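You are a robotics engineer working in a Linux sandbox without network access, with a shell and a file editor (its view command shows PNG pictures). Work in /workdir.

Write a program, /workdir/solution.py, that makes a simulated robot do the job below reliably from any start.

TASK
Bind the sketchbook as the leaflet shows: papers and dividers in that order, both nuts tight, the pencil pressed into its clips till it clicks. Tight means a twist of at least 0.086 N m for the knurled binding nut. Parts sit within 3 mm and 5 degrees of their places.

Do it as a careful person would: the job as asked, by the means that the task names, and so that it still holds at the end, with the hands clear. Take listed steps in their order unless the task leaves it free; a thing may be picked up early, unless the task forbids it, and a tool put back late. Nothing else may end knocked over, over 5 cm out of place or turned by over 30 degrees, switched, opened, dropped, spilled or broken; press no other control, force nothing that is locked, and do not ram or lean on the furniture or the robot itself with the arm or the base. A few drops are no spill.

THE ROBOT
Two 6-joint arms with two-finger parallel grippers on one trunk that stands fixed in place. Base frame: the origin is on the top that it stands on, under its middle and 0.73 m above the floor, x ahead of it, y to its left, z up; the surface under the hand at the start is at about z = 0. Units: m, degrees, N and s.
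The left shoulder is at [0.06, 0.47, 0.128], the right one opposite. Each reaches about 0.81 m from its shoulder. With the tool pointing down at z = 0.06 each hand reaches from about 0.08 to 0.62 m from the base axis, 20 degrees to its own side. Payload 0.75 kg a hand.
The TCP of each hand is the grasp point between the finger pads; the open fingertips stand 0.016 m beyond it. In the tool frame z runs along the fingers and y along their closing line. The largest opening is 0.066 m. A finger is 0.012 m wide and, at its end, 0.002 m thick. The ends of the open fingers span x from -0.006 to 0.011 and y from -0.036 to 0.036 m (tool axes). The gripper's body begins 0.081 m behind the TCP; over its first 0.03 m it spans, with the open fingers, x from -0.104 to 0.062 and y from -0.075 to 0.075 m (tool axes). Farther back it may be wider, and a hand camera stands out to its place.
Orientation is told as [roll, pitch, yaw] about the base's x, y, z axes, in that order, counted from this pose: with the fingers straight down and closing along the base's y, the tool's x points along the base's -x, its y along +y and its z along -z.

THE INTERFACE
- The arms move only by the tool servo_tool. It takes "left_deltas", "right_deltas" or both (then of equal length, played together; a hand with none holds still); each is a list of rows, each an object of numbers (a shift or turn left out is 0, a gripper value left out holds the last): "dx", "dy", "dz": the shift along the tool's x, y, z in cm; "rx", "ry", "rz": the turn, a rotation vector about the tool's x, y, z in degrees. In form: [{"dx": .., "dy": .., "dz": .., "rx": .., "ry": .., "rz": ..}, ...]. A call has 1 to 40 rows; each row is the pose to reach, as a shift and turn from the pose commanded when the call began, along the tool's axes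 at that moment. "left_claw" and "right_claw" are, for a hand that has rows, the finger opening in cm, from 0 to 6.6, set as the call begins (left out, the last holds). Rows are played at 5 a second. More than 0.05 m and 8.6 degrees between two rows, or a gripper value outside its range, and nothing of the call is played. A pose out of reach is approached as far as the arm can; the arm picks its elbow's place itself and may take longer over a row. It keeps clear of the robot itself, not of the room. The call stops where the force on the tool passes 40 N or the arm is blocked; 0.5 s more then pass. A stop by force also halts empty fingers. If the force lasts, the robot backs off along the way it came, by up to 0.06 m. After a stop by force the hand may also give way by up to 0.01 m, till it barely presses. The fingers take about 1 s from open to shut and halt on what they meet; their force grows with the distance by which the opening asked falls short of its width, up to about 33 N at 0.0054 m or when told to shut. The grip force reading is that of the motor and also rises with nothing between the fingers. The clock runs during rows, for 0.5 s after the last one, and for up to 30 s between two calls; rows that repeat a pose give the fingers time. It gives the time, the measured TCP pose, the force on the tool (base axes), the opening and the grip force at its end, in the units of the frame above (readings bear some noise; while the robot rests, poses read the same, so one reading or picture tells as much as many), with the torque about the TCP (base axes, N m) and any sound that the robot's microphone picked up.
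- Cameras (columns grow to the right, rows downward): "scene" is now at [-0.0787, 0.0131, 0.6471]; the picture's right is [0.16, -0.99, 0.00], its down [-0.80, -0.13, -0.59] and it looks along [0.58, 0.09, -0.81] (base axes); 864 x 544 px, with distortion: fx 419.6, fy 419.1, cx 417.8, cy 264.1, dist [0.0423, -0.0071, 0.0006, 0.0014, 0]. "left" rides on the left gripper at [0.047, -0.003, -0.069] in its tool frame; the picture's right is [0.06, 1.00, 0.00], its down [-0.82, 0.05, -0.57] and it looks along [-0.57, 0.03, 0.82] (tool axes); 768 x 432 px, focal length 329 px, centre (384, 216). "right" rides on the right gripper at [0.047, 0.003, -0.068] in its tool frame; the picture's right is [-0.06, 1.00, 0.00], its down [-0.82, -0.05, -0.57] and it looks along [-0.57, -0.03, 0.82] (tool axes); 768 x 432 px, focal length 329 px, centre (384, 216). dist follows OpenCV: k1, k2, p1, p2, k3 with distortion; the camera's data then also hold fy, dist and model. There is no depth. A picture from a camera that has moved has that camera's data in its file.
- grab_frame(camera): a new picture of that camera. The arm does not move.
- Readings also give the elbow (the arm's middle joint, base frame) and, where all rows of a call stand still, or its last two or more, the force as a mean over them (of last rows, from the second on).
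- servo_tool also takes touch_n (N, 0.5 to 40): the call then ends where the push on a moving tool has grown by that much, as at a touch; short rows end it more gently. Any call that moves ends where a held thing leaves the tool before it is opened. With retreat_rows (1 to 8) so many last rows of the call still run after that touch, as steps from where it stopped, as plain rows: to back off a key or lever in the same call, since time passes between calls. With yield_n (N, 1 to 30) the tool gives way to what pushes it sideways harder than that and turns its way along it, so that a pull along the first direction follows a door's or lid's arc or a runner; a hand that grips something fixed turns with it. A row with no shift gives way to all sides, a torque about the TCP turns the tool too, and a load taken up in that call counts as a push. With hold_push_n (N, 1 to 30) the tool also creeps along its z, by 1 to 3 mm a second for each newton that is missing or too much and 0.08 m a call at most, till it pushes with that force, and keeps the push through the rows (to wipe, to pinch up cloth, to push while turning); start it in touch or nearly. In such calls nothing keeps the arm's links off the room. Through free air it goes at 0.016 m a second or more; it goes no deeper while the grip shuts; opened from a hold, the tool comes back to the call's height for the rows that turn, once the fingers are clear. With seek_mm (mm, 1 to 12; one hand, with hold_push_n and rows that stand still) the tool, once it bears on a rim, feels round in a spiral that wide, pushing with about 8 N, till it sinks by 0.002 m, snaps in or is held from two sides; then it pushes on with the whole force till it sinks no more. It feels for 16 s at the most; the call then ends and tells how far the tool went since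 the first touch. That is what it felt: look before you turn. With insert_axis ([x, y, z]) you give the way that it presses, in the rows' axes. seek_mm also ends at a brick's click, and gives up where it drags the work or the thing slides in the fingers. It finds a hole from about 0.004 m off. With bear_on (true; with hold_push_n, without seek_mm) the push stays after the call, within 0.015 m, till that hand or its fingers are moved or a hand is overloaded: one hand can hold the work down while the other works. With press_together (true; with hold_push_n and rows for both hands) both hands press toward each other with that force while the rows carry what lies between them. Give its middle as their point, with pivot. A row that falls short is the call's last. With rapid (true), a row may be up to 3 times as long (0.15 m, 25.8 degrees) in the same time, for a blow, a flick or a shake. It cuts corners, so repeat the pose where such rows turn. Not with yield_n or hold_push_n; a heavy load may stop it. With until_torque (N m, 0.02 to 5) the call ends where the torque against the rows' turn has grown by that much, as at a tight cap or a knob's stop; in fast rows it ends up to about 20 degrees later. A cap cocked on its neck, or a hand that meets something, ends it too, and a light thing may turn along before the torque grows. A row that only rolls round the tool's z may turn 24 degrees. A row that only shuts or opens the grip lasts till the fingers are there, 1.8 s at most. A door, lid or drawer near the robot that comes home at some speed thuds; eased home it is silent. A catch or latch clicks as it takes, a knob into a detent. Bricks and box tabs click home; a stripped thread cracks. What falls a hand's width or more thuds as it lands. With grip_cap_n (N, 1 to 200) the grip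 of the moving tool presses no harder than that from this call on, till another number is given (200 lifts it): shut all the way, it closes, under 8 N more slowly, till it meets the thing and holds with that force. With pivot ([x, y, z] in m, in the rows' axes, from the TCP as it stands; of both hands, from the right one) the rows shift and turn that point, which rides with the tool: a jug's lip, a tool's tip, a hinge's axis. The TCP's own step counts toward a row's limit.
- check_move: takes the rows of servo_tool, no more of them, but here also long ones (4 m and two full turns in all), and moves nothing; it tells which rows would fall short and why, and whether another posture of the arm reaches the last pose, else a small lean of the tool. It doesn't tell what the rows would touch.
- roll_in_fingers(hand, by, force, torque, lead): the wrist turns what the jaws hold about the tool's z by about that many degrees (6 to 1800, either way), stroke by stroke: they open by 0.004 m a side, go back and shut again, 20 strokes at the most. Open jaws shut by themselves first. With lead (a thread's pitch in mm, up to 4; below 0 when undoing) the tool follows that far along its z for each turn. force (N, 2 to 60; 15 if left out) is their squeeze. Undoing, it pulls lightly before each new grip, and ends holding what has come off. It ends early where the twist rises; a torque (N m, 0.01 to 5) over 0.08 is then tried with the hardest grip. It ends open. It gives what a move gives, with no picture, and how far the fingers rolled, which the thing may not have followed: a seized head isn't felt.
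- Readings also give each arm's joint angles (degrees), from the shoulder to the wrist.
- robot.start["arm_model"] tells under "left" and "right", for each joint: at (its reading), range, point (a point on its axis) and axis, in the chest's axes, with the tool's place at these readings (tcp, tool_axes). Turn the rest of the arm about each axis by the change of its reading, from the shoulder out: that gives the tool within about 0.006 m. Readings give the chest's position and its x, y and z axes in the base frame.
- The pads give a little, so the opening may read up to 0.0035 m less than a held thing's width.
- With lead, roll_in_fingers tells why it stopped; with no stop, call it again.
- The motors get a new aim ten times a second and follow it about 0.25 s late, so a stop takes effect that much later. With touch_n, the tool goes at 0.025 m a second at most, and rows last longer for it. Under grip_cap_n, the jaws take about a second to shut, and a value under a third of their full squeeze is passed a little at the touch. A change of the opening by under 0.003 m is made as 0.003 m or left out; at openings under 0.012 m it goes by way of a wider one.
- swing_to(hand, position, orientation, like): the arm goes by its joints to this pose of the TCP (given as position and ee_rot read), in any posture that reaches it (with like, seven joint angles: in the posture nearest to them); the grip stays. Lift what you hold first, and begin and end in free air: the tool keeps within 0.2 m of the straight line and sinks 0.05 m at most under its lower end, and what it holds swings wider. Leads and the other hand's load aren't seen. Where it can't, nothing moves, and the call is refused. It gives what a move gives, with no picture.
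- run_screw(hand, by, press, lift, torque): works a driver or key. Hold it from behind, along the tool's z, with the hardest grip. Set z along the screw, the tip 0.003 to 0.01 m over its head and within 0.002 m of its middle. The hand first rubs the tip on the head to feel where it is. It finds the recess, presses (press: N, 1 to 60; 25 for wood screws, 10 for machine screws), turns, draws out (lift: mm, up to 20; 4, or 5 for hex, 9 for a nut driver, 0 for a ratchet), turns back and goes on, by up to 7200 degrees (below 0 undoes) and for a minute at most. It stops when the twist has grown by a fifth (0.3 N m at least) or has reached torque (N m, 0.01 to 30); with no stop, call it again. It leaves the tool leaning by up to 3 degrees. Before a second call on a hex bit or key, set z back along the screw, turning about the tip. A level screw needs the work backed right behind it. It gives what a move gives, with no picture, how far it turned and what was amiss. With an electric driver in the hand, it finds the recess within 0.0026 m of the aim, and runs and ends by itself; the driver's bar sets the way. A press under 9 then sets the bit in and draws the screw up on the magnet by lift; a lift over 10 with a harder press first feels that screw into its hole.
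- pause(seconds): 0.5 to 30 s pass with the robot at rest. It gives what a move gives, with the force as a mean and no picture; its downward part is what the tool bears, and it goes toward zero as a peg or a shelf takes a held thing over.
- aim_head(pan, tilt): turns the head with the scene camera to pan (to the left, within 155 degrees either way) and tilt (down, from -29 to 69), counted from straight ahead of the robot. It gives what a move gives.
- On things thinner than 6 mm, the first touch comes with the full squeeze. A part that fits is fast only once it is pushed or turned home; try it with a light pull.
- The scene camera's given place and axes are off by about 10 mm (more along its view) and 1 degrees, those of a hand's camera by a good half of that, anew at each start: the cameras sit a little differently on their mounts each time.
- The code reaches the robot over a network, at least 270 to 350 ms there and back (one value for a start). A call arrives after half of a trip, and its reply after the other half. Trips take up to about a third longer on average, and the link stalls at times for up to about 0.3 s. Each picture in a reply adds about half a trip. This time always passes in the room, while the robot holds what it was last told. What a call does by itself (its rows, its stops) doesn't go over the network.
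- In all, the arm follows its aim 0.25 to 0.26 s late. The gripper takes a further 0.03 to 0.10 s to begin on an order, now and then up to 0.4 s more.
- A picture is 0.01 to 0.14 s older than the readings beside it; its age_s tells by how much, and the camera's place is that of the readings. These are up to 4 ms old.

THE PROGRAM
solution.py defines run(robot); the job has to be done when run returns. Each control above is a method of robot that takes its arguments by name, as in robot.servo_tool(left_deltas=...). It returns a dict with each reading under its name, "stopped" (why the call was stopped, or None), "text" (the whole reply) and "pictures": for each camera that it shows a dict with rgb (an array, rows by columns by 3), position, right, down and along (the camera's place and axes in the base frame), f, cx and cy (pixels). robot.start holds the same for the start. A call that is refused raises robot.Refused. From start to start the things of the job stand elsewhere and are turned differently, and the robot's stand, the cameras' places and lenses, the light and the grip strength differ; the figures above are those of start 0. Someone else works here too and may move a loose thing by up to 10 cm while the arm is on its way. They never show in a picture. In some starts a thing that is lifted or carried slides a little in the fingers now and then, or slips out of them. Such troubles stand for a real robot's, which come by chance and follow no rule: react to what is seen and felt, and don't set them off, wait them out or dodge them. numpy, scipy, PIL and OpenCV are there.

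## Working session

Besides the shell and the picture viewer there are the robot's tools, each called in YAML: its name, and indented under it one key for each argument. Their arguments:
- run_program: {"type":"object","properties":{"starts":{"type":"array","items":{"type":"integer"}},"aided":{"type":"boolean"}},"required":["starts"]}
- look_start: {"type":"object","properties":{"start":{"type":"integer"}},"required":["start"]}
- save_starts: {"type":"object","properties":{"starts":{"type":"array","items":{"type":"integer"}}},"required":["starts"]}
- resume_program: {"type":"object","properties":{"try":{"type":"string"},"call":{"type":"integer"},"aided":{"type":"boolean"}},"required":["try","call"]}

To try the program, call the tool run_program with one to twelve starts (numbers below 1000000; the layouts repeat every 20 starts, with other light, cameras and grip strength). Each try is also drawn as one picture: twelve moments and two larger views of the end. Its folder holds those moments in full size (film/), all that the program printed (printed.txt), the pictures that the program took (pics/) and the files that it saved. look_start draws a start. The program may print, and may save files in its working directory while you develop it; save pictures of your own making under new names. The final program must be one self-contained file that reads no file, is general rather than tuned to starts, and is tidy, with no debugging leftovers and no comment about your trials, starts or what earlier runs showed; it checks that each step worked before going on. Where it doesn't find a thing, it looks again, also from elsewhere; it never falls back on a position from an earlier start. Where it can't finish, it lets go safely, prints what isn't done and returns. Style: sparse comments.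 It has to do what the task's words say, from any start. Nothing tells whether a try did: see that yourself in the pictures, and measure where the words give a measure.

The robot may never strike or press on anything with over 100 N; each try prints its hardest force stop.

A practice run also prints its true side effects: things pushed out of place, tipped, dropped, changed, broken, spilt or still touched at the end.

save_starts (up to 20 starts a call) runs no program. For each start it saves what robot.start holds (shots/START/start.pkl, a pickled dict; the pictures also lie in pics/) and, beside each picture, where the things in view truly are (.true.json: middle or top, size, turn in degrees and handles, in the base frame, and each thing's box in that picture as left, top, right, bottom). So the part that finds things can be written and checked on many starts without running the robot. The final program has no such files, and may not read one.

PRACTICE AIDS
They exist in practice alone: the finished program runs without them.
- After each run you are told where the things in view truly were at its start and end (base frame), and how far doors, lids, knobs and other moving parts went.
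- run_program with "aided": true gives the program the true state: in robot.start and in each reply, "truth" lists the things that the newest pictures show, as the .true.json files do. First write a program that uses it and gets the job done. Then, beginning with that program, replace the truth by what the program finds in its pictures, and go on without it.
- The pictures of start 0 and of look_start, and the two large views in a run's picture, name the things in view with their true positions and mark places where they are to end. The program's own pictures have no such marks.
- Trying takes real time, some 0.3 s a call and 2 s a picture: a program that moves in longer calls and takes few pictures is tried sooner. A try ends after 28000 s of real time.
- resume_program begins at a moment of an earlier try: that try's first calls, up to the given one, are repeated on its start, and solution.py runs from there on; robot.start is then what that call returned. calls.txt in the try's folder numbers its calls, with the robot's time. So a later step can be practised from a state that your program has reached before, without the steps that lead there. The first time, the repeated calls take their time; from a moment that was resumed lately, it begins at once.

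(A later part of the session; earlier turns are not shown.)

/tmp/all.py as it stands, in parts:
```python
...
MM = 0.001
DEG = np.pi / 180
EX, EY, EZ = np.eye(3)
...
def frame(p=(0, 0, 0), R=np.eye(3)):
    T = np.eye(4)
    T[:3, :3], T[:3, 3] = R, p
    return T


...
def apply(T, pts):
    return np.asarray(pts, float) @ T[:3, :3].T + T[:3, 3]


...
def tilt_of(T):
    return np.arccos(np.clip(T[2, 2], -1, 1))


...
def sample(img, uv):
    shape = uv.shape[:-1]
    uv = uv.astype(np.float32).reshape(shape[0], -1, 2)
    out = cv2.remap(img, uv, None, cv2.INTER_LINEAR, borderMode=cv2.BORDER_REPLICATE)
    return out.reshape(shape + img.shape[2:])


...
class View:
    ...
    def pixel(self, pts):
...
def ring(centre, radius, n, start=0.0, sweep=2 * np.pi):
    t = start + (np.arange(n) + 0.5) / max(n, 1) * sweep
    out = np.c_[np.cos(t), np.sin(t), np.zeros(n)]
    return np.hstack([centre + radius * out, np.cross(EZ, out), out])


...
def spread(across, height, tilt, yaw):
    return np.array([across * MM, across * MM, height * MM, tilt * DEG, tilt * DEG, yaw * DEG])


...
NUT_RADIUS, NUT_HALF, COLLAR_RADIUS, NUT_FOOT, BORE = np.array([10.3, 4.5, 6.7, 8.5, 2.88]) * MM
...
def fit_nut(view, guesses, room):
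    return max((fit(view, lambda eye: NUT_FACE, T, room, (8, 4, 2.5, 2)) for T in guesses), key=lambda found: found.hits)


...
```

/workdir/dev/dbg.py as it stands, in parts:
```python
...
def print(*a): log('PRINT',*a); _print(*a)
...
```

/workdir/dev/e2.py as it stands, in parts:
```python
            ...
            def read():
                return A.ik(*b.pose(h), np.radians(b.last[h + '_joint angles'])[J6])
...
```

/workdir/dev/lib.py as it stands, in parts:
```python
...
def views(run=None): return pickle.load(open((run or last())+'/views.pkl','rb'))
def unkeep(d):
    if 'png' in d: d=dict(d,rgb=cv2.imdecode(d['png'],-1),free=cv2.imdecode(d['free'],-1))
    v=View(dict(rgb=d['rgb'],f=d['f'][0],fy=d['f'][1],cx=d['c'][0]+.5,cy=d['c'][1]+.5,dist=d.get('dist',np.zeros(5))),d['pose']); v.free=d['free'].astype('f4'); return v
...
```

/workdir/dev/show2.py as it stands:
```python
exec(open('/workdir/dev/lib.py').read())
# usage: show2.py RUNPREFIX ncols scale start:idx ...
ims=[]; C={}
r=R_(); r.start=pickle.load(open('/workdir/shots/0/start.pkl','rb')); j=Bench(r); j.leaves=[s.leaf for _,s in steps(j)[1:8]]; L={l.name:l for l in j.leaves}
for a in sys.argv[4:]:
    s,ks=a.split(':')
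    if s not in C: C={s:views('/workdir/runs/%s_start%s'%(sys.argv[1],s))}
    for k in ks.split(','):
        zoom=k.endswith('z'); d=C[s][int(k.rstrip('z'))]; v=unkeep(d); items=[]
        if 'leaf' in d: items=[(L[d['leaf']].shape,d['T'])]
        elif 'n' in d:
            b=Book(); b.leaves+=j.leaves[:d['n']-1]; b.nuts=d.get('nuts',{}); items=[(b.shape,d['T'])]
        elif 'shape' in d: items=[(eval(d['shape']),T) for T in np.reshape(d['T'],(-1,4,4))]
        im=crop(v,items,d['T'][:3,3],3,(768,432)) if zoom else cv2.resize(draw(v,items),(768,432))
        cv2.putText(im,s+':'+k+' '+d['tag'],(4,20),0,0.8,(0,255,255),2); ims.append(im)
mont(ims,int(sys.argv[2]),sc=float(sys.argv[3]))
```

```bash
cd /workdir && for r in 034 035 036 037 038; do echo == $r; grep -h 'spun\|MARK\|PRINT' runs/${r}_start1/log.txt | cut -c1-200 | tail -22; done
```

```text
== 034
 814  0.9m #2     spun 342.00 19.30 -0.59 [188.6 53.9 61.7] [('back c', [0.176, 0.004, 0.025], -91.0), ('walnut', [0.196, 0.003, 0.038], 90.0), ('knurle', [0.196, 0.059, 0.051], -107.0), ('knurle', [0
 824  1.8m #2     spun 342.00 19.60 -0.73 [188.1 55.2 62.4] [('back c', [0.175, 0.005, 0.026], -91.0), ('walnut', [0.195, 0.004, 0.039], 89.0), ('knurle', [0.196, 0.059, 0.05], -88.0), ('knurle', [0.1
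 834  2.7m #2     spun 342.00 19.50 -0.96 [188.4 55.7 62.6] [('back c', [0.175, 0.006, 0.025], -91.0), ('walnut', [0.195, 0.005, 0.038], 89.0), ('knurle', [0.196, 0.06, 0.049], -66.0), ('knurle', [0.1
 843  3.5m #2     spun 342.00 19.80 -0.64 [188.1 56.4 63.1] [('back c', [0.175, 0.007, 0.026], -92.0), ('walnut', [0.194, 0.005, 0.039], 89.0), ('knurle', [0.196, 0.061, 0.049], -44.0), ('knurle', [0.
 853  4.4m #2     spun 342.00 19.50 -0.91 [188.1 56.6 63.5] [('back c', [0.174, 0.007, 0.025], -92.0), ('walnut', [0.194, 0.006, 0.038], 88.0), ('knurle', [0.196, 0.062, 0.048], -22.0), ('knurle', [0.
 859  5.1m #2     spun 126.00 19.30 -0.02 [187.6 57.2 64.1] [('back c', [0.174, 0.008, 0.025], -91.0), ('walnut', [0.193, 0.007, 0.038], 89.0), ('knurle', [0.195, 0.063, 0.047], -149.0), ('knurle', [0
 863  5.2m #2 MARK run0 call 393
 997 25.0m #6 MARK tightening the left nut call 421
== 035
 900  1.8m #17 MARK laid call 423
 928  4.8m #20 MARK clipping the pencil in call 440
== 036
 814  1.1m #2     spun 342.00 0.06 19.30 [188.9 52.4 60.7] [('back c', [0.176, 0.004, 0.025], -90.0), ('knurle', [0.196, 0.059, 0.051], -107.0), ('knurle', [0.195, -0.051, 0.051], -152.0)]
 823  2.1m #2     spun 342.00 0.10 19.60 [187.5 52.6 61.3] [('back c', [0.175, 0.004, 0.025], -90.0), ('knurle', [0.194, 0.059, 0.05], -88.0), ('knurle', [0.194, -0.051, 0.051], -152.0)]
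 832  3.0m #2     spun 342.00 0.20 19.50 [187.5 52.9 61.6] [('back c', [0.174, 0.004, 0.025], -91.0), ('knurle', [0.194, 0.059, 0.049], -67.0), ('knurle', [0.193, -0.051, 0.051], -152.0)]
 842  4.0m #2     spun 342.00 0.19 19.60 [186.7 53.3 61.6] [('back c', [0.174, 0.005, 0.025], -90.0), ('knurle', [0.194, 0.059, 0.049], -48.0), ('knurle', [0.193, -0.051, 0.051], -152.0)]
 851  4.9m #2     spun 342.00 0.17 19.50 [185.9 54.0 61.9] [('back c', [0.173, 0.005, 0.025], -90.0), ('knurle', [0.193, 0.06, 0.048], -29.0), ('knurle', [0.192, -0.05, 0.051], -152.0)]
 859  5.8m #2     spun 234.00 0.16 19.60 [185.0 54.4 62.0] [('back c', [0.173, 0.005, 0.025], -90.0), ('knurle', [0.193, 0.06, 0.047], 95.0), ('knurle', [0.192, -0.05, 0.051], -152.0)]
 863  6.0m #2 MARK run0 call 394
 926  8.7m #4     spun 342.00 0.08 4.20 [182.4 51.0 60.0] [('back c', [0.167, 0.014, 0.027], -87.0), ('knurle', [0.183, 0.07, 0.047], 178.0), ('knurle', [0.189, -0.039, 0.055], -148.0)]
 926  8.7m #4 PRINT tightening the left nut: the fingers missed the nut
 945 12.0m #4 MARK run0 call 422
1010 15.3m #6     spun 110.00 0.21 19.60 [177.7 66.0 58.5] [('back c', [0.169, 0.014, 0.026], -86.0), ('knurle', [0.184, 0.071, 0.046], 95.0), ('knurle', [0.193, -0.039, 0.052], -147.0)]
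1014 16.5m #7 PRINT tightening the left nut: the left arm cannot reach [0.18 0.17 0.1 ]
1034 20.1m #7 MARK run0 call 453
1098 22.7m #9     spun 110.00 0.27 19.50 [179.7 66.4 59.4] [('back c', [0.17, 0.015, 0.025], -87.0), ('knurle', [0.187, 0.07, 0.046], 81.0), ('knurle', [0.193, -0.039, 0.051], -149.0)]
1102 23.5m #10 PRINT tightening the left nut: the left arm cannot reach [0.18 0.17 0.1 ]
1122 23.7m #10 MARK run0 call 484
1188 27.4m #12     spun 110.00 0.16 19.50 [184.1 66.2 59.5] [('back c', [0.175, 0.015, 0.026], -87.0), ('knurle', [0.192, 0.071, 0.046], 71.0), ('knurle', [0.197, -0.039, 0.052], -149.0)]
1192 28.5m #13 PRINT tightening the left nut: the left arm cannot reach [0.18 0.17 0.1 ]
1212 32.7m #13 MARK run0 call 516
== 037
 830  2.2m #2     spun 0.08 19.60 [182.1 -58.8 60.3] [('back c', [0.174, 0.004, 0.025], -91.0), ('knurle', [0.195, 0.058, 0.052], -126.0), ('knurle', [0.192, -0.051, 0.05], -116.0)]
 840  3.3m #2     spun 0.14 19.50 [179.8 -58.3 60.1] [('back c', [0.173, 0.004, 0.025], -93.0), ('knurle', [0.194, 0.059, 0.052], -127.0), ('knurle', [0.189, -0.051, 0.049], -96.0)]
 849  4.3m #2     spun 0.17 19.60 [177.8 -58.0 60.3] [('back c', [0.172, 0.005, 0.025], -93.0), ('knurle', [0.194, 0.059, 0.052], -128.0), ('knurle', [0.187, -0.051, 0.049], -77.0)]
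 859  5.5m #2     spun 0.12 19.30 [175.8 -57.7 60.6] [('back c', [0.17, 0.005, 0.025], -94.0), ('knurle', [0.193, 0.059, 0.052], -129.0), ('knurle', [0.185, -0.051, 0.048], -60.0)]
 868  6.6m #2     spun 0.15 19.30 [173.4 -57.8 60.9] [('back c', [0.169, 0.005, 0.025], -95.0), ('knurle', [0.193, 0.058, 0.052], -130.0), ('knurle', [0.183, -0.051, 0.047], -43.0)]
 874  6.8m #2 MARK run1 call 393
 927  8.7m #4     spun 0.21 19.50 [174.1 -59.4 59.6] [('back c', [0.169, 0.006, 0.025], -95.0), ('knurle', [0.193, 0.059, 0.051], -129.0), ('knurle', [0.184, -0.051, 0.046], -150.0)]
 934 11.1m #5     spun 0.29 19.50 [173.4 -59.1 59.7] [('back c', [0.168, 0.005, 0.026], -95.0), ('knurle', [0.192, 0.058, 0.052], -130.0), ('knurle', [0.183, -0.052, 0.047], 145.0)]
 943 13.5m #6     spun 0.19 19.50 [173.3 -59.9 59.2] [('back c', [0.168, 0.004, 0.026], -95.0), ('knurle', [0.192, 0.057, 0.053], -130.0), ('knurle', [0.183, -0.052, 0.047], 137.0)]
 950 15.6m #7     spun 0.13 19.50 [172.5 -59.9 59.4] [('back c', [0.168, 0.004, 0.026], -95.0), ('knurle', [0.192, 0.057, 0.053], -130.0), ('knurle', [0.182, -0.053, 0.047], 134.0)]
 958 17.8m #8 PRINT tightening the right nut: the right arm was stopped: stopped in row 13 (right hand): the held thing left the tool; the commanded pose is now the measured one
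 971 18.1m #8 MARK run1 call 431
1034 20.1m #10     spun 0.24 19.50 [172.0 -66.2 58.8] [('back c', [0.166, -0.002, 0.025], -95.0), ('knurle', [0.19, 0.051, 0.052], -129.0), ('knurle', [0.181, -0.059, 0.046], 51.0)]
1044 21.4m #11 MARK tightening the right nut call 455
1087 22.3m #13     spun 0.12 19.30 [180.7 43.5 61.2] [('back c', [0.14, 0.015, 0.025], -124.0), ('knurle', [0.187, 0.05, 0.051], -110.0), ('knurle', [0.125, -0.041, 0.047], 21.0)]
1096 23.0m #13     spun 0.11 19.50 [180.3 43.4 62.2] [('back c', [0.138, 0.017, 0.025], -128.0), ('knurle', [0.187, 0.049, 0.05], -90.0), ('knurle', [0.12, -0.038, 0.047], 18.0)]
1106 23.6m #13     spun 0.03 19.50 [179.6 42.3 62.5] [('back c', [0.136, 0.019, 0.025], -130.0), ('knurle', [0.186, 0.049, 0.05], -70.0), ('knurle', [0.116, -0.035, 0.047], 16.0)]
1116 24.4m #13     spun 0.09 19.60 [179.3 42.0 63.5] [('back c', [0.131, 0.031, 0.025], -143.0), ('knurle', [0.186, 0.049, 0.049], -51.0), ('knurle', [0.098, -0.017, 0.047], 2.0)]
1125 25.3m #13     spun 0.06 19.50 [179.3 41.5 64.4] [('back c', [0.131, 0.031, 0.025], -144.0), ('knurle', [0.186, 0.048, 0.048], -32.0), ('knurle', [0.097, -0.016, 0.047], 3.0)]
1135 27.9m #13     spun 0.11 19.30 [179.4 40.8 65.4] [('back c', [0.131, 0.031, 0.026], -144.0), ('knurle', [0.187, 0.047, 0.048], -13.0), ('knurle', [0.097, -0.017, 0.047], 13.0)]
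1140 29.0m #13 MARK run0 call 482
1191 31.0m #16 PRINT tightening the left nut: the fingers did not pass round the book
== 038
 904 15.2m #2 MARK tight0 call 406
```

```bash
cd /workdir && for s in 039_start11 039_start6 040_start13 040_start30 040_start31; do echo == $s; sed -n '/MARK tightening the right/,$p' runs/$s/log.txt | grep -v ' book 0\.[0-9]* 0\.[0-9]* \[[^]]*\] \[[^]]*\]$' | cut -c1-170; done
```

```text
== 039_start11
== 039_start6
== 040_start13
1154 46.5m #118 MARK tightening the right nut call 556
1187 46.8m #119 leaflet 488.00
1187 46.8m #120 pencil 0.85 [359.5 185.7 25.0] -2.00
1194 46.9m #120   pencil 0.73 0.93 4.00 [336.3 180.8 28.1] [-0.15 0.00 175.0]
1202 47.0m #121   along 0.89 [0.21 -1.22 0.50 0.00 0.05 -0.06]
1209 47.1m #122   at [-0.20 -0.76 -0.33 -0.08 0.18 0.06]
1211 47.1m #122   seized pencil 7.00 24.00
1217 47.2m #122   held 0.95 [0.53 0.06 -3.40 -0.03 2.45 -0.20]
1221 47.2m #124   held 0.98 [0.55 0.04 -3.62 -0.04 2.72 -0.25]
1221 47.2m #125   close 0.74 [0.80 -1.11 -1.40 -0.15 -0.05 0.17]
1230 47.4m #126   laid [-0.95 0.81 -0.86 0.18 0.37 -0.22] []
1241 47.6m #127   on book 0.63 0.83 [-13.1 -14.1 41.8] [-0.05 -0.00 180.0] []
1248 47.6m #128   along 0.65 [-0.19 -1.31 0.19 0.07 0.01 -0.12]
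1258 47.7m #129   at [-0.69 -0.08 -0.12 -0.12 0.64 0.44]
1259 47.8m #129   seized pencil 7.00 23.80
1270 47.9m #129   held 0.98 [0.77 0.06 -3.34 0.02 2.93 -0.07]
1273 48.0m #131   held 0.98 [0.67 0.06 -3.34 0.00 3.07 -0.06]
1273 48.0m #132   close 0.74 [0.48 -0.82 -1.38 -0.14 -0.08 0.12]
1282 48.3m #133   laid [-0.66 0.10 -0.66 0.22 0.70 0.48] []
1294 48.5m #134   on book 0.71 0.85 [1.01 -14.3 42.3] [-0.00 0.00 0.06] []
1305 48.7m #135 HEARD snap
1305 48.7m #135   press 16 [0.28 -1.09 0.10 -0.60 0.17 0.05] [-0.30 0.70 11.7] []
1311 48.8m #136   on book 0.64 0.89 [-0.40 -13.8 41.7] [-0.00 -0.07 0.10] []
1311 48.8m #137 MARK clipping the pencil in call 623
1319 48.9m #137 PRINT the sketchbook is bound
wall Tue Dec 29 10:29:46 2026 Tue Dec 29 11:18:40 2026
== 040_start30
1142 37.0m #121 MARK tightening the right nut call 549
1174 37.3m #122 leaflet 474.00
1174 37.3m #123 pencil 0.85 [355.5 227.7 25.0] -2.00
1182 37.4m #123   pencil 0.86 0.92 29.00 [352.1 227.4 28.9] [-0.00 -0.05 -3.75]
1188 37.4m #124   along 0.99 [-0.08 -1.06 0.31 0.00 0.03 -0.05]
1196 37.5m #125   at [-0.41 0.14 0.47 -0.05 -0.06 -0.15]
1198 37.5m #125   seized pencil 7.00 24.00
1204 37.6m #125   held 0.84 [0.52 -0.08 -3.37 -0.02 2.84 0.04]
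1207 37.7m #127   held 0.92 [0.68 -0.05 -3.79 0.01 3.17 -0.03]
1207 37.7m #128   close 0.63 [-0.57 -0.17 0.53 0.04 0.05 -0.48]
1213 37.8m #129   laid [-0.33 0.24 -0.66 0.29 0.09 0.02] []
1225 37.9m #130   on book 0.69 0.89 [-1.14 -14.4 41.9] [-0.00 -0.04 -0.20] []
1235 38.1m #131 HEARD snap
1235 38.1m #131   press 16 [-0.86 -0.86 -0.47 0.13 0.07 -0.09] [1.80 -3.90 14.8] []
1241 38.2m #132   on book 0.63 0.89 [-0.60 -14.4 41.9] [-0.00 -0.02 -0.23] []
1241 38.2m #133 MARK clipping the pencil in call 589
1249 38.3m #133 PRINT the sketchbook is bound
wall Tue Dec 29 10:30:11 2026 Tue Dec 29 11:08:27 2026
== 040_start31
1056 37.0m #112 MARK tightening the right nut call 479
1088 37.4m #113 leaflet 506.00
1088 37.4m #114 pencil 0.86 [407.5 212.0 25.0] 0.00
1096 37.5m #114   pencil 0.85 0.89 22.00 [389.0 216.7 27.6] [0.00 -0.12 4.01]
1103 37.5m #115   along 1.00 [0.27 -0.46 0.65 -0.00 0.04 -0.17]
1113 37.6m #116   at [-0.05 0.03 1.78 -0.06 -0.23 0.03]
1115 37.6m #116   seized pencil 6.80 33.00
1121 37.7m #116   held 1.00 [0.79 -0.08 -3.88 -0.03 2.88 -0.02]
1124 37.8m #118   held 0.97 [0.66 -0.11 -3.83 -0.04 2.98 0.01]
1124 37.8m #119   close 0.69 [-1.45 0.24 1.31 0.10 0.09 -1.06]
1135 38.0m #120   laid [0.45 0.21 -0.32 0.22 -0.30 -0.23] []
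1146 38.1m #121   on book 0.67 0.91 [-1.70 -15.4 41.8] [0.00 -0.02 0.26] []
1160 38.3m #122 HEARD snap
1160 38.3m #122   press 16 [1.31 0.98 -0.32 0.29 -0.15 -0.19] [3.10 -8.00 16.1] []
1166 38.4m #123   on book 0.70 0.92 [-0.67 -15.1 41.9] [0.00 -0.03 0.28] []
1166 38.4m #124 MARK clipping the pencil in call 525
1174 38.5m #124 PRINT the sketchbook is bound
wall Tue Dec 29 10:29:46 2026 Tue Dec 29 11:08:17 2026
```

```bash
cd /workdir && for s in 15 28; do echo == $s; sed -n '/MARK stacking the spine/,$p' runs/040_start$s/log.txt | cut -c1-170 | head -48; done
```

```text
== 15
 466  9.1m #58 MARK stacking the spine strip call 261
 494  9.8m #62 sightings 0.60[217.9 170.5 8.50] 0.59[211.1 171.5 28.9] 0.53[385.7 92.5 4.50] 0.50[391.7 91.8 10.9] 0.38[208.1 170.5 8.50] 0.36[493.3 246.7 10.3] 0.34[527.
 503  9.9m #62   inspect 0.67 [206.1 172.0 26.5] 0.00 0.00
 510 10.0m #63   inspect 0.61 [206.8 172.0 26.5] 0.00 0.00
 510 10.0m #64   grip [-60.0 0.00] 0.00 0.00
 516 10.1m #64   take 0.59 0.71 [0.31 -0.62 -0.04 0.01 0.02 -1.89]
 529 10.2m #65   at [0.84 1.39 0.40 0.06 -0.20 -0.21]
 530 10.2m #65   seized nut 19.60 21.60
 538 10.4m #65   nut held 0.96 [0.43 0.17 9.97] 1.26
 538 10.4m #66   posts [0.98 0.55] 0.85 [0.97 1.22 -0.18 -0.26 -0.52 -0.02]
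 544 10.6m #67   sunk [-0.32 -0.14 -4.35]
 547 11.0m #67   wiggled [0.49 -1.58 -5.67]
 554 11.2m #67   nut on 0.61 0.80 [212.6 84.6 51.3]
 554 11.2m #68 MARK fitting the left nut call 298
 578 11.7m #72 sightings 0.54[380.0 100.3 26.5] 0.47[370.3 99.2 28.9] 0.32[213.5 33.3 10.9] 0.32[525.9 159.4 10.3] 0.32[492.9 246.5 10.3] 0.32[422.7 164.9 28.3] 0.31[508.
 587 11.8m #72   inspect 0.57 [384.6 92.8 4.50] 180.00 0.00
 593 11.9m #73   inspect 0.63 [384.6 92.8 4.50] 180.00 0.00
 593 12.0m #74   grip [-45.0 0.00] 0.00 0.00
 599 12.0m #74   take 0.62 0.72 [-0.17 0.53 -0.16 -0.01 0.03 -1.86]
 621 12.2m #75   at [0.81 0.35 -0.75 -0.09 0.28 0.19]
 623 12.3m #75   seized nut 19.70 22.30
 641 12.5m #75   turned 0.00 0.00 180.00 [2.04 0.04 -0.07 -0.25 -0.00 0.53]
 658 12.8m #77   inspect 0.74 [116.7 200.0 8.50] 0.00 0.00
 664 12.9m #78   inspect 0.73 [116.7 200.7 8.50] 0.00 0.00
 664 12.9m #79   grip [-75.0 0.00] 0.00 0.00
 671 12.9m #79   take 0.54 0.47 [0.54 -0.11 -0.11 0.01 0.00 -0.85]
 689 13.1m #80   at [1.06 0.54 -0.17 -0.19 0.01 0.08]
 691 13.1m #80   seized nut 19.60 22.20
 701 13.3m #80   nut held 0.65 [-0.57 -0.03 10.7] 15.69
 701 13.3m #81   posts [0.00 0.98] 0.96 [-3.18 1.28 -0.63 0.15 -0.05 0.80]
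 713 13.6m #82   sunk [0.27 -0.86 0.29]
 716 14.2m #82   wiggled [1.70 -2.37 -5.63]
 724 14.4m #82   nut on 0.48 0.72 [208.9 -23.0 49.6]
 724 14.4m #83 MARK fitting the right nut call 378
 728 14.4m #84 book 0.69 0.76 [0.36 -2.63 0.70 0.34 -0.08 -1.71] [0.15 -0.13 -0.58 3.70 3.60 1.84]
 738 14.5m #84   nut on 0.61 0.95 [212.6 82.4 52.4]
 748 14.7m #85   nut on 0.64 0.93 [211.9 83.9 53.2]
 748 14.7m #86     off [0.60 2.34 -0.48]
 755 15.3m #86     spun 0.10 19.50 [210.2 85.1 60.9] []
 759 15.5m #86   nut on 0.63 0.87 [210.5 84.9 52.3]
 759 15.5m #87     off [0.44 0.90 3.28]
 766 16.1m #87     spun 0.15 19.70 [210.4 85.4 63.3] []
 770 16.3m #87   nut on 0.64 0.90 [210.3 85.4 51.7]
 770 16.3m #88     off [0.58 0.45 0.01]
 775 16.8m #88     spun 0.14 19.70 [209.2 85.4 60.8] []
 780 17.0m #88   nut on 0.65 0.92 [209.0 86.0 50.6]
 780 17.0m #89     off [0.16 0.79 1.52]
 786 17.7m #89     spun 0.06 19.70 [208.0 89.6 60.3] []
== 28
 506  8.9m #58 MARK stacking the spine strip call 271
 536  9.6m #62 sightings 0.62[236.7 75.3 26.5] 0.62[236.6 75.7 26.5] 0.44[294.8 18.0 4.50] 0.42[156.5 87.6 10.3] 0.38[186.7 18.3 10.9] 0.38[185.6 -29.4 8.50] 0.35[541.2 -
 545  9.7m #62   inspect 0.71 [237.8 76.4 26.5] 0.00 0.00
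 552  9.8m #63   inspect 0.65 [237.8 76.4 26.5] 0.00 0.00
 552  9.8m #64   grip [-75.0 0.00] 0.01 0.00
 559  9.9m #64   take 0.62 0.75 [-0.60 -0.14 -0.05 0.00 -0.02 -3.08]
 570 10.0m #65   at [0.03 1.02 -0.09 0.43 0.18 0.02]
 572 10.0m #65   seized nut 19.80 22.00
 579 10.1m #65   nut held 0.98 [0.54 0.13 10.3] 0.51
 579 10.1m #66   posts [0.95 0.67] 0.84 [-0.19 1.96 0.10 -0.06 -0.01 -0.12]
 591 10.5m #67   sunk [-0.06 -0.64 -5.04]
 599 10.7m #67   nut on 0.69 0.88 [194.5 73.4 53.0]
 599 10.7m #68 MARK fitting the left nut call 310
 623 11.2m #72 sightings 0.45[294.8 18.0 4.50] 0.42[156.4 88.2 10.3] 0.38[187.6 19.1 10.9] 0.38[187.8 -28.0 10.3] 0.38[538.8 98.5 28.3] 0.35[513.6 182.9 28.9] 0.34[548.6 
 632 11.4m #72   inspect 0.74 [294.8 21.5 8.50] 0.00 0.00
 639 11.5m #73   inspect 0.70 [294.8 21.5 8.50] 0.00 0.00
 639 11.5m #74   grip [-60.0 0.00] 0.00 0.00
 646 11.5m #74   take 0.44 0.48 [0.96 -1.29 0.01 0.01 -0.01 1.76]
 657 11.6m #75   at [0.20 -0.24 0.03 0.04 -0.04 -0.04]
 659 11.7m #75   seized nut 20.10 22.40
 668 11.8m #75   nut held 0.67 [-0.51 -0.07 10.5] 1.51
 668 11.8m #76   posts [0.00 0.99] 0.94 [0.49 0.32 -0.14 0.14 0.05 0.66]
 676 12.0m #77   sunk [0.06 0.04 -5.23]
 685 12.1m #77   nut on 0.55 0.47 [191.0 -33.9 48.5]
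 685 12.1m #78 PRINT fitting the right nut: the nut does not sit on its post
 701 12.3m #78   nut on 0.57 0.63 [190.6 -35.2 50.3]
 701 12.3m #79 MARK fitting the right nut call 355
 706 12.3m #80 book 0.71 0.74 [-0.07 0.77 0.05 0.19 -0.43 -0.14] [0.03 -0.17 -0.24 0.37 -0.60 1.73]
 715 12.4m #80   nut on 0.66 0.95 [194.6 73.5 52.5]
 728 12.6m #81   nut on 0.65 0.90 [194.2 74.8 52.7]
 728 12.6m #82     off [-0.42 0.72 0.66]
 733 13.3m #82     spun 0.13 19.50 [194.6 74.6 60.4] []
 738 13.5m #82   nut on 0.67 0.90 [194.1 75.1 52.4]
 738 13.5m #83     off [-0.38 -0.03 2.99]
 745 14.2m #83     spun 0.14 19.80 [193.8 75.8 60.3] []
 749 14.8m #83   nut on 0.60 0.86 [190.3 73.9 51.1]
 749 14.8m #84     off [-3.99 -1.97 1.30]
 756 15.5m #84     spun 0.11 19.50 [189.3 75.1 60.6] []
 761 15.7m #84   nut on 0.63 0.88 [189.9 74.7 50.7]
 761 15.7m #85     off [0.41 -0.38 2.73]
 767 16.5m #85     spun 0.14 19.50 [190.1 76.0 60.4] []
 772 16.7m #85   nut on 0.63 0.87 [190.2 76.0 49.9]
 772 16.7m #86     off [-0.51 -0.27 2.65]
 779 17.5m #86     spun 0.14 19.50 [189.8 75.8 59.9] []
 783 17.7m #86   nut on 0.61 0.85 [189.7 76.3 49.0]
 783 17.7m #87     off [-0.42 0.66 2.27]
 790 18.4m #87     spun 0.16 19.50 [187.3 77.7 59.5] []
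 795 19.1m #87 MARK running the left nut down call 392
```

```bash
cd /workdir && python dev/show2.py 040 4 0.6 15:62z,64z,65z,72z,73z,74z,77z,78z,79z,80z,82z 28:64z,72z,73z,74z,75z
```

```text
(no output)
```

View /workdir/v/a.png

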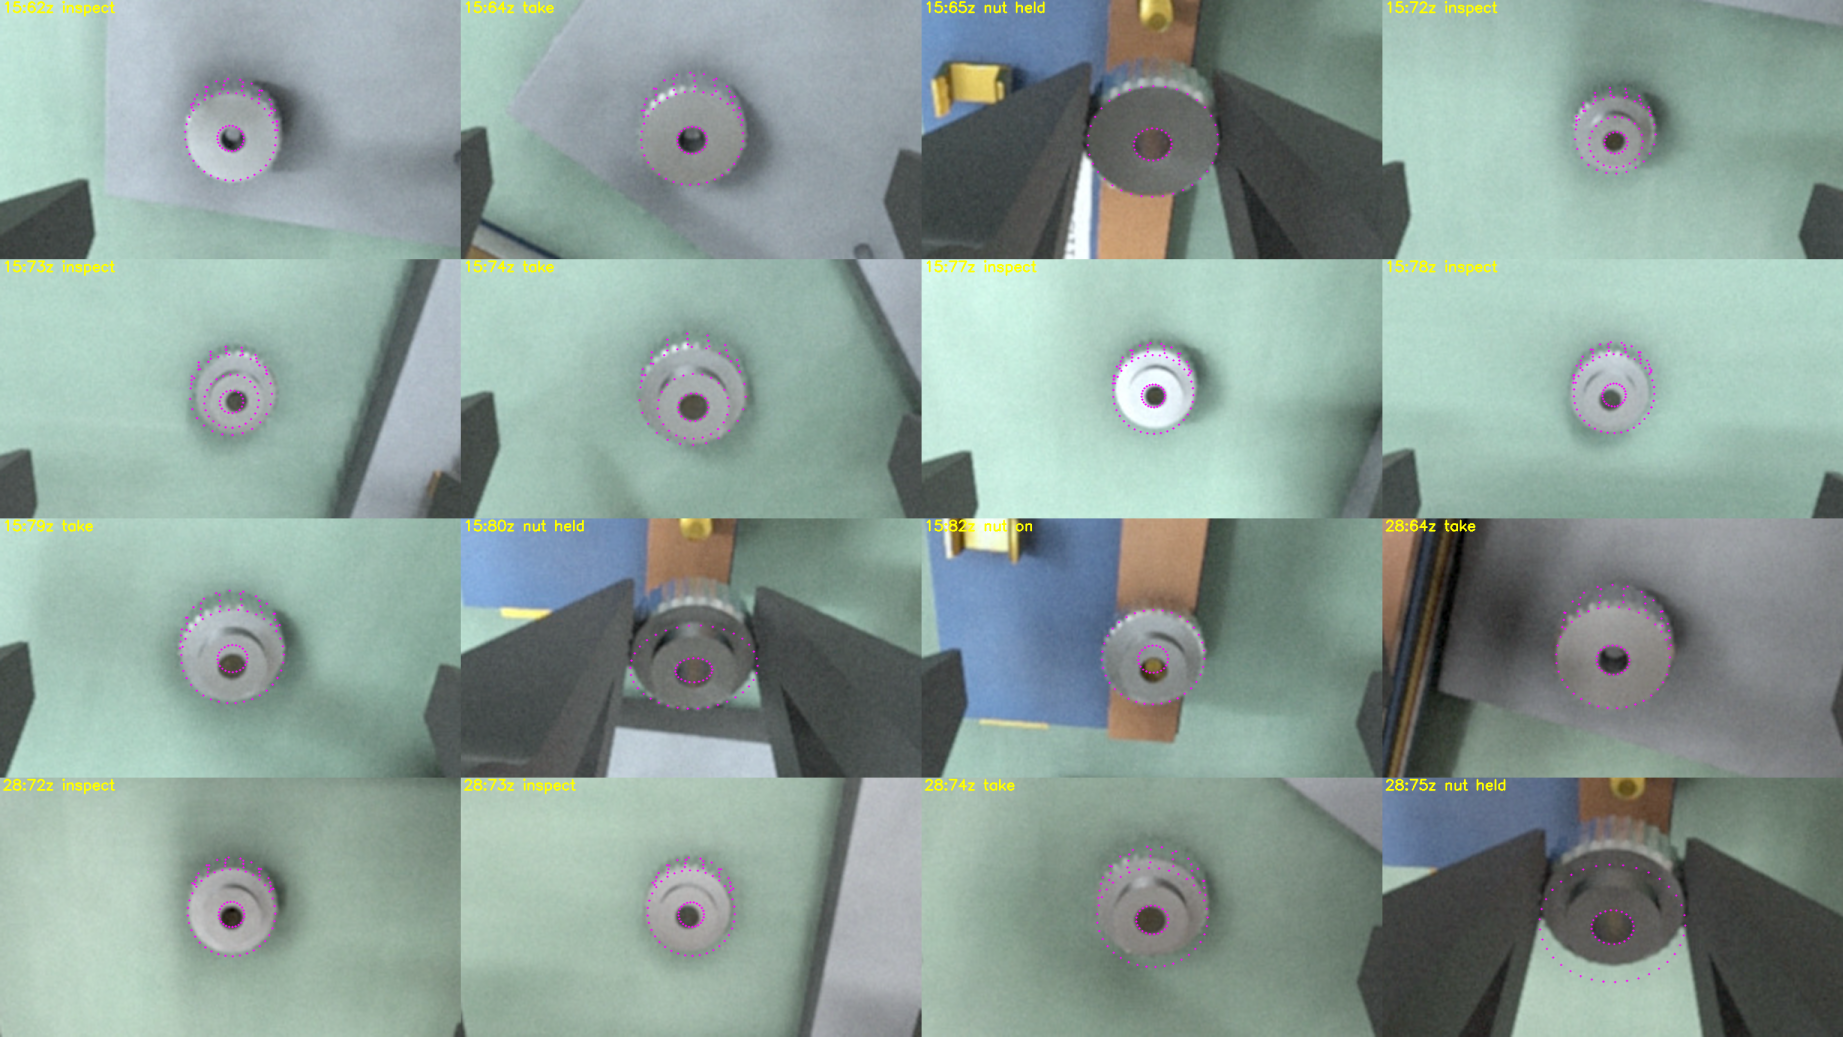

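```bash
cd /workdir && cat > dev/t22.py <<'E'
exec(open('/workdir/dev/lib.py').read())
def rough(view,pose):
    pts=np.vstack([ring(EZ*NUT_HALF,r*MM,28)[:,:3] for r in (5.0,6,7,7.7)])
    light=sample(view.tone[...,2],view.pixel(apply(pose,pts))).ravel()
    A=np.c_[pts[:,:2],np.ones(len(pts))]
    res=light-A@np.linalg.lstsq(A,light,rcond=None)[0]
    return np.std(res),np.percentile(np.abs(res),92)
for run in sorted(glob.glob('/workdir/runs/04*')+glob.glob('/workdir/runs/039*')):
    out={}
    for k,d in enumerate(views(run)):
        if d['tag'] in('inspect','take','nut held','nut on') and 'T' in d:
            T=d['T']; v=unkeep(d); t=tilt_of(T)/DEG
            if 30<t<170: continue
            if t>170: T=frame(T[:3,3]+EZ*4*MM)
            if d['tag'] in ('inspect','take'):
                T=fit_nut(v,[T],spread(2,0.7,0.5,0.01)).pose
            out.setdefault(d['tag'],[]).append('%d%s:%.0f'%(k,'i' if t>170 else '',rough(v,T)[0]*1e3))
    print(run[-11:]); 
    for t,x in out.items(): print('   ',t,' '.join(x[:22]))
E
python dev/t22.py
```

```text
039_start11
/039_start6
    inspect 67:22 68:15 79:21 80:11 89:24 90:10 99:18 100:10 109:24 110:10
    take 69:11 81:11 91:11 101:13 111:13
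    nut held 70:25 72:29 82:26 92:26 102:25 112:27
    nut on 74:20 84:26 94:15 104:16
040_start12
    inspect 61:30 62:9 72:15
    take 63:37 73:15
    nut held 64:25 74:35
    nut on 66:40 76:54 78:95 79:128 80:134 81:133 82:136 83:126 84:135 86:61 87:91 88:105 89:101 90:90 91:71 92:99 94:20 95:121 96:118 98:17 99:18 100:15
040_start13
    inspect 71:53 72:12 81:51 82:11
    take 73:15 83:76
    nut held 74:21 84:27
    nut on 76:61 86:67 88:109 89:136 90:180 91:158 92:143 93:119 94:150 96:132 97:130 98:169 100:138 101:134 102:124 103:117 104:120 105:114 107:20 108:153 109:164 111:32
040_start15
    inspect 62:28 63:8 72i:90 73i:63 77:77 78:44
    take 64:14 74i:101 79:142
    nut held 65:34 80:158
    nut on 67:65 82:137 84:51 85:86 86:125 87:128 88:127 89:165 90:79 92:157 93:196 95:166 96:194 98:146 99:223 101:145 102:184 104:157 105:262
040_start16
    inspect 75:33 76:8 86:11
    take 77:11 87:14
    nut held 78:27 88:29
    nut on 80:48 90:58 92:82 93:117 94:112 95:105 96:88 97:80 98:84 100:37 101:64 102:81 103:70 104:68 105:60 106:68 108:23 109:111 110:132 111:137 113:20 114:16
040_start17
    inspect 61:25 62:7 71:88 72:13
    take 63:63 73:10
    nut held 64:32 74:41
    nut on 66:52 76:47 78:91 79:153 80:128 81:96 82:149 83:118 84:130 86:57 87:118 88:382 90:81 91:146 92:122 93:114 94:102 95:104
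040_start27
    inspect 67:27 68:5 77:54 78:33 94:95 95:209 112:114 113:179
    take 69:17 79:89 96:299 114:275
    nut held 70:64
    nut on 72:30 80:149 97:137 107:230
040_start28
    inspect 62:29 63:7 72:70 73:45
    take 64:57 74:111
    nut held 65:44 75:229
    nut on 67:18 77:138 78:124 80:66 81:69 82:59 83:66 84:62 85:74 86:84 88:111 89:295 91:161 92:386 94:174 95:301 97:179 98:277 100:174 101:341
040_start30
    inspect 75:48 76:6 90:47 91:7
    take 77:22 92:26
    nut held 78:34 93:41
    nut on 80:44 95:45 97:64 98:93 99:117 100:115 101:109 102:143 103:135 105:92 106:96 107:88 108:83 109:73 110:74 111:75 113:22 114:104 115:107 117:30 118:29 119:23
040_start31
    inspect 64:58 65:10 74:31 75:6 81:38 82:5
    take 66:37 76:17 83:19
    nut held 67:21 84:28
    nut on 69:83 86:66 88:57 89:75 90:88 91:89 92:86 93:96 94:93 96:25 97:60 98:59 99:58 100:71 101:72 102:62 104:13 105:114 106:101 107:127 109:21 110:18
040_start34
    inspect 64:20 65:5 74:40 75:20 79:9 80:6
    take 66:16 76:184 81:14
    nut held 67:31 82:37
    nut on 69:29 84:25 86:41 87:95 88:101 89:96 90:69 91:102 92:67 94:35 95:32 96:58 97:36 98:27 99:24 100:33 102:10 103:83 104:79 105:81 107:14 108:69
040_start38
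040_start39
    inspect 60:17 61:6 122:23 123:8
    take 62:20 124:43
    nut held 63:27 125:31
    nut on 65:112 66:98 76:48 99:407
```

```bash
cd /workdir && cat > dev/t22.py <<'E'
exec(open('/workdir/dev/lib.py').read())
def rough(view,pose):
    pts=np.vstack([ring(EZ*NUT_HALF,r*MM,28)[:,:3] for r in (5.0,5.7,6.4,7.1,7.8)])
    light=sample(view.tone[...,2],view.pixel(apply(pose,pts))).ravel()
    x,y=pts[:,:2].T*100
    out=[]
    for n in (2,3,4):
        A=np.array([x**i*y**j for i in range(n+1) for j in range(n+1-i)]).T
        out.append(np.std(light-A@np.linalg.lstsq(A,light,rcond=None)[0]))
    L=light.reshape(5,-1); out.append(np.sqrt(np.mean(np.diff(L,2,axis=0)**2)))
    return np.array(out)*1e3
inv_={'15':(72,73,74,77,78,79,80),'28':(72,73,74,75)}
R={}
for run in sorted(glob.glob('/workdir/runs/04*')+glob.glob('/workdir/runs/039*')):
    s=run.split('start')[1]
    for k,d in enumerate(views(run)):
        if d['tag'] in('inspect','take','nut held') and 'T' in d:
            if s=='27' and k>80: continue
            T=d['T']; v=unkeep(d); t=tilt_of(T)/DEG
            if 30<t<170: continue
            if t>170: T=frame(T[:3,3]+EZ*4*MM)
            if d['tag'] in ('inspect','take'):
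                T=fit_nut(v,[T],spread(2,0.7,0.5,0.01)).pose
            R.setdefault((d['tag'],k in inv_.get(s,())),[]).append((rough(v,T),s,k))
for key,x in sorted(R.items()):
    a=np.array([r[0] for r in x]); print(key,len(a),'min',a.min(0),'med',np.median(a,0),'max',a.max(0),[(r[1],r[2],round(r[0][2])) for r in sorted(x,key=lambda r:-r[0][2])[:6]])
E
python dev/t22.py
```

```text
('inspect', False) 52 min [2.73 2.33 2.   2.55] med [9.84 7.58 5.92 6.02] max [34.5  29.43 15.53 11.95] [('27', 77, 16), ('17', 71, 15), ('31', 64, 14), ('34', 74, 13), ('6', 89, 10), ('6', 68, 9)]
('inspect', True) 6 min [34.32 32.85 30.19 50.13] med [54.77 48.99 40.88 82.08] max [ 80.88  74.2   57.27 107.75] [('15', 72, 57), ('15', 77, 53), ('28', 72, 50), ('15', 78, 32), ('15', 73, 31), ('28', 73, 30)]
('nut held', False) 25 min [13.78 11.84 10.34 13.57] med [24.03 20.97 17.37 24.9 ] max [35.74 32.42 26.28 45.75] [('12', 74, 26), ('27', 70, 22), ('6', 112, 22), ('28', 65, 21), ('6', 92, 21), ('16', 78, 21)]
('nut held', True) 2 min [127.3  110.1   94.75 144.66] med [159.26 118.83 102.45 188.33] max [191.22 127.57 110.15 231.99] [('28', 75, 110), ('15', 80, 95)]
('take', False) 27 min [8.21 5.64 5.3  5.02] med [12.31  9.63  8.59  8.91] max [181.36  79.26  78.12  21.09] [('34', 76, 78), ('27', 79, 22), ('13', 83, 15), ('17', 63, 14), ('12', 63, 12), ('28', 64, 12)]
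('take', True) 3 min [ 71.46  65.97  58.92 114.45] med [ 88.81  77.49  68.96 120.93] max [119.16 115.58  93.01 144.47] [('15', 79, 93), ('28', 74, 69), ('15', 74, 59)]
```

```bash
cd /workdir && for s in 27 39; do echo == $s; sed -n '/MARK stacking the spine/,$p' runs/040_start$s/log.txt | cut -c1-200 | head -58; done
```

```text
== 27
 512 10.7m #63 MARK stacking the spine strip call 272
 540 11.3m #67 sightings 0.67[200.0 75.6 10.9] 0.56[508.5 111.3 10.9] 0.43[183.8 -28.1 28.9] 0.39[557.1 -59.0 10.9] 0.35[544.4 139.0 10.3] 0.34[524.4 146.0 10.3] 0.34[562.1 119.0 10.3] 0.32[531.1 146.
 549 11.4m #67   inspect 0.80 [197.9 80.2 8.50] 0.00 0.00
 556 11.5m #68   inspect 0.79 [198.6 80.2 8.50] 0.00 0.00
 556 11.5m #69   grip [-15.0 0.00] 0.05 0.00
 561 11.7m #69   take 0.70 0.81 [0.01 -0.28 -0.21 -0.01 0.01 -0.86]
 572 12.1m #70   at [0.07 0.50 0.20 0.33 -0.14 -0.28]
 574 12.2m #70   seized nut 19.60 33.10
 584 12.4m #70   nut held 0.98 [0.40 0.19 10.5] 1.91
 584 12.4m #71   posts [0.97 0.79] 0.92 [-0.55 -1.15 -0.45 -0.25 0.44 0.01]
 590 12.7m #72   sunk [-0.87 -0.45 -4.68]
 597 12.9m #72   nut on 0.71 0.87 [195.8 18.9 53.3]
 597 12.9m #73 MARK fitting the left nut call 306
 621 13.3m #77 sightings 0.47[508.7 111.9 10.9] 0.46[190.8 -46.8 10.9] 0.37[545.1 -44.4 10.3] 0.37[562.3 118.4 10.3] 0.35[533.8 144.5 10.3] 0.33[535.0 141.4 10.3] 0.33[575.4 -111.9 10.3] 0.31[547.8 13
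 630 13.4m #77   inspect 0.80 [505.4 114.4 8.50] 0.00 0.00
 637 13.5m #78   inspect 0.79 [505.4 114.4 8.50] 0.00 0.00
 637 13.5m #79   grip [-165.0 12.0] 1.25 0.07
 649 13.7m #79   take 0.86 0.83 [0.10 -1.58 -0.19 0.01 -0.02 -2.03]
 673 14.1m #80   at [-9.70 -1.57 -1.94 -0.09 2.08 1.62]
 675 14.1m #80   seized nut 0.00 25.90
 675 14.1m #80 PRINT fitting the right nut: the fingers missed the nut
 698 14.4m #80   nut on 0.24 0.47 [194.9 -85.0 52.7]
 721 14.9m #85 sightings 0.45[191.9 -47.5 10.9] 0.44[501.9 110.8 10.9] 0.39[546.1 139.5 10.3] 0.37[548.9 -45.6 10.3] 0.36[537.6 141.5 10.3] 0.33[566.8 118.9 10.3] 0.33[535.3 143.9 10.3] 0.31[537.5 144
 730 15.0m #85   inspect 0.49 [176.7 -58.9 28.3] 90.00 -165.00
 738 15.1m #86   inspect 0.42 [174.2 -73.5 10.3] 90.00 -90.00
 750 15.3m #87   inspect 0.33 [176.7 -56.1 28.3] 90.00 180.00
 768 15.5m #88   inspect 0.36 [176.7 -56.1 28.3] 90.00 180.00
 768 15.5m #89   grip [360.0 -25.0] 2.66 0.03
 778 15.7m #89   take 0.14 0.22 [2.41 -3.60 0.09 0.01 -0.00 1.47]
 778 15.7m #90 PRINT fitting the right nut: the nut is not where it was
 812 16.2m #94 sightings 0.44[501.7 110.9 10.9] 0.43[190.9 -46.9 10.9] 0.38[546.9 138.8 10.3] 0.37[547.1 -44.0 10.3] 0.36[537.9 142.2 10.3] 0.36[568.3 118.1 10.3] 0.31[451.5 95.7 28.3] 0.29[536.6 142.
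 821 16.3m #94   inspect 0.77 [498.5 112.3 8.50] 0.00 0.00
 828 16.4m #95   inspect 0.63 [498.5 112.3 8.50] 0.00 0.00
 828 16.4m #96   grip [-180.0 0.00] 1.48 0.14
 841 16.6m #96   take 0.76 0.82 [-0.19 -0.67 -0.11 0.01 -0.08 0.32]
 862 16.8m #97   at [-3.14 -2.24 0.44 0.01 0.58 -0.11]
 864 16.9m #97   seized nut 19.40 33.20
 866 16.9m #97 PRINT fitting the right nut: the left arm cannot reach [ 0.2  -0.1   0.09]
 890 17.2m #97   nut on 0.23 0.48 [195.2 -84.6 54.2]
 914 17.7m #102 sightings 0.45[191.5 -47.6 10.9] 0.43[502.3 114.0 10.9] 0.37[552.5 -47.9 10.3] 0.35[511.6 142.8 28.3] 0.34[538.3 142.4 10.3] 0.34[554.5 124.2 28.3] 0.31[525.1 147.0 28.9] 0.31[535.6 14
 924 17.8m #102   inspect 0.55 [178.4 -57.7 28.3] 90.00 0.00
 931 17.9m #103   inspect 0.39 [175.0 -73.7 10.3] 90.00 -90.00
 944 18.1m #104   inspect 0.36 [179.2 -55.4 28.3] 90.00 180.00
 962 18.4m #105   inspect 0.38 [179.2 -55.4 28.3] 90.00 0.00
 962 18.4m #106   grip [0.00 25.0] 3.99 0.17
 972 18.6m #106   take 0.56 0.55 [0.47 -1.81 0.11 -0.01 0.03 2.63]
 996 22.2m #107   at [-2.36 2.04 -13.6 1.25 -0.42 -0.91]
 998 22.6m #107   seized nut 0.00 25.40
 998 22.6m #107 PRINT fitting the right nut: the fingers missed the nut
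1016 23.1m #107   nut on 0.17 0.47 [195.5 -92.8 51.0]
1039 23.6m #112 sightings 0.46[502.7 113.8 10.9] 0.44[187.0 -65.3 10.9] 0.37[548.1 -44.9 10.3] 0.36[537.3 142.5 10.3] 0.36[566.2 119.0 10.3] 0.35[544.7 139.1 10.3] 0.31[525.2 146.8 28.9] 0.29[428.3 15
1049 23.7m #112   inspect 0.78 [499.4 116.2 8.50] 0.00 0.00
1056 23.8m #113   inspect 0.65 [499.4 116.2 8.50] 0.00 0.00
1056 23.8m #114   grip [-180.0 0.00] 1.58 0.15
1068 23.9m #114   take 0.77 0.88 [-0.19 -1.30 -0.09 0.02 -0.04 1.64]
1088 24.2m #115   at [-1.79 -1.21 0.33 -0.70 0.48 0.39]
1090 24.3m #115   seized nut 19.40 33.40
1092 24.3m #115 PRINT fitting the right nut: the left arm cannot reach [ 0.2  -0.1   0.09]
== 39
 475  8.3m #56 MARK stacking the spine strip call 253
 503  8.8m #60 sightings 0.67[110.7 121.0 8.50] 0.51[240.0 -34.2 10.3] 0.49[240.7 10.6 10.3] 0.39[483.1 187.1 10.3] 0.37[489.3 6.13 28.9] 0.37[502.7 -7.39 10.9] 0.37[508.4 60.3 10.3] 0.37[432.5 126.6 
 512  8.9m #60   inspect 0.80 [109.6 121.0 8.50] 0.00 0.00
 519  9.0m #61   inspect 0.80 [109.6 121.0 8.50] 0.00 0.00
 519  9.0m #62   grip [-75.0 0.00] 0.01 0.00
 526  9.1m #62   take 0.68 0.78 [-0.32 -0.70 -0.03 0.06 0.01 1.78]
 538  9.2m #63   at [-0.84 -0.14 -0.44 0.13 0.22 0.07]
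 540  9.2m #63   seized nut 19.40 26.20
 548  9.4m #63   nut held 0.93 [-0.20 0.13 10.8] 0.45
 548  9.4m #64   posts [0.97 0.71] 0.93 [-0.62 2.53 0.80 0.03 0.49 0.12]
 560  9.7m #65   sunk [0.88 1.24 -1.77]
 563 10.1m #65   wiggled [2.53 1.81 -2.07]
 578 12.6m #65   sought [1.45 -8.79 -8.13] None
 587 12.8m #65   nut on 0.68 0.93 [246.6 64.4 51.7]
 587 12.8m #66 PRINT fitting the left nut: the nut does not sit on its post
 602 12.9m #66   nut on 0.68 0.83 [246.8 64.5 51.9]
 625 13.4m #71 sightings 0.55[233.3 11.1 10.3] 0.52[234.4 -33.2 10.3] 0.40[508.5 60.2 10.3] 0.39[439.5 120.2 10.3] 0.38[485.6 186.4 10.3] 0.37[469.5 190.6 28.9] 0.37[502.3 -7.29 10.9] 0.34[249.4 81.1 
 634 13.5m #71   inspect 0.51 [228.5 33.3 46.3] 90.00 180.00
 641 13.6m #72   inspect 0.39 [231.5 28.7 28.3] 90.00 180.00
 653 13.8m #73   inspect 0.32 [228.0 29.4 28.3] 90.00 180.00
 671 14.0m #74   inspect 0.34 [228.0 29.4 28.3] 90.00 180.00
 671 14.0m #75   grip [180.0 25.0] 2.55 0.02
 690 14.3m #75   take 0.52 0.50 [-0.67 -1.19 0.01 -0.01 -0.00 1.83]
 714 18.4m #76   at [-1.54 9.25 -22.9 0.72 3.08 2.67]
 716 18.8m #76   seized nut 0.00 20.40
 716 18.8m #76 PRINT fitting the left nut: the fingers missed the nut
 733 19.1m #76   nut on 0.18 0.42 [254.7 64.3 51.6]
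 756 19.5m #81 sightings 0.53[271.9 14.9 28.9] 0.50[248.6 -4.09 28.9] 0.41[440.3 119.9 10.3] 0.40[507.1 61.0 10.3] 0.39[483.2 187.3 10.3] 0.36[502.3 -6.77 10.9] 0.36[433.1 126.3 28.3] 0.35[491.1 186.8
 765 19.6m #81   inspect 0.38 [262.8 15.0 46.3] 90.00 180.00
 772 19.7m #82   inspect 0.31 [257.8 5.32 10.3] 90.00 -90.00
 785 19.8m #83   inspect 0.30 [247.3 3.43 28.3] 90.00 0.00
 803 20.1m #84   inspect 0.31 [244.5 -5.67 28.3] 90.00 180.00
 817 20.2m #85   inspect 0.50 [244.2 -19.7 28.3] 90.00 180.00
 824 20.3m #86   inspect 0.34 [247.7 -22.5 28.3] 90.00 0.00
 837 20.5m #87   inspect 0.31 [244.2 -22.5 28.3] 90.00 180.00
 855 20.7m #88   inspect 0.33 [244.2 -22.5 28.3] 90.00 180.00
 855 20.7m #89   grip [360.0 -25.0] 2.56 0.02
 865 20.8m #89   take 0.01 0.33 [2.78 -7.85 -0.01 -0.00 0.01 -0.28]
 865 20.8m #90 PRINT fitting the left nut: the nut is not where it was
 898 21.4m #94 sightings 0.52[272.5 14.7 28.9] 0.49[248.2 -3.81 28.9] 0.40[506.9 60.9 10.3] 0.40[483.5 186.9 10.3] 0.38[439.9 120.7 10.3] 0.37[490.6 6.13 28.9] 0.37[468.9 190.1 28.9] 0.33[433.3 126.2 
 907 21.5m #94   inspect 0.34 [262.4 15.0 46.3] 90.00 180.00
 914 21.6m #95   inspect 0.32 [257.7 7.18 10.3] 90.00 -90.00
 927 21.7m #96   inspect 0.28 [247.3 3.10 28.3] 90.00 0.00
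 945 22.0m #97   inspect 0.35 [245.2 -6.00 28.3] 90.00 180.00
 945 22.0m #98   grip [180.0 25.0] 2.45 0.01
 963 22.2m #98   take 0.55 0.57 [-1.01 -3.00 -0.02 0.01 0.00 -2.11]
 987 26.8m #99   at [-0.59 5.45 -15.2 0.58 1.98 1.16]
 989 27.3m #99   seized nut 0.00 18.80
 989 27.3m #99 PRINT fitting the left nut: the fingers missed the nut
1006 28.4m #99   nut on -0.02 0.43 [255.1 64.5 53.9]
1028 28.9m #104 sightings 0.49[261.8 -33.9 10.9] 0.49[282.7 -0.58 28.9] 0.47[283.9 -0.30 28.9] 0.40[509.7 59.3 10.3] 0.40[483.0 186.9 10.3] 0.38[489.7 189.9 10.9] 0.38[432.5 126.3 28.3] 0.37[490.0 6.4
1040 29.1m #104   inspect 0.56 [251.9 -35.5 28.3] 90.00 180.00
1049 29.2m #105   inspect 0.36 [252.6 -49.5 28.3] 90.00 180.00
1063 29.4m #106   inspect 0.35 [251.9 -50.9 28.3] 90.00 180.00
1082 29.7m #107   inspect 0.37 [251.9 -48.1 28.3] 90.00 180.00
1097 29.8m #108   inspect 0.36 [269.6 -6.88 10.3] 90.00 -90.00
1104 29.9m #109   inspect 0.27 [273.9 13.5 28.3] 90.00 180.00
1116 30.1m #110   inspect 0.29 [262.2 12.4 10.3] 90.00 90.00
```

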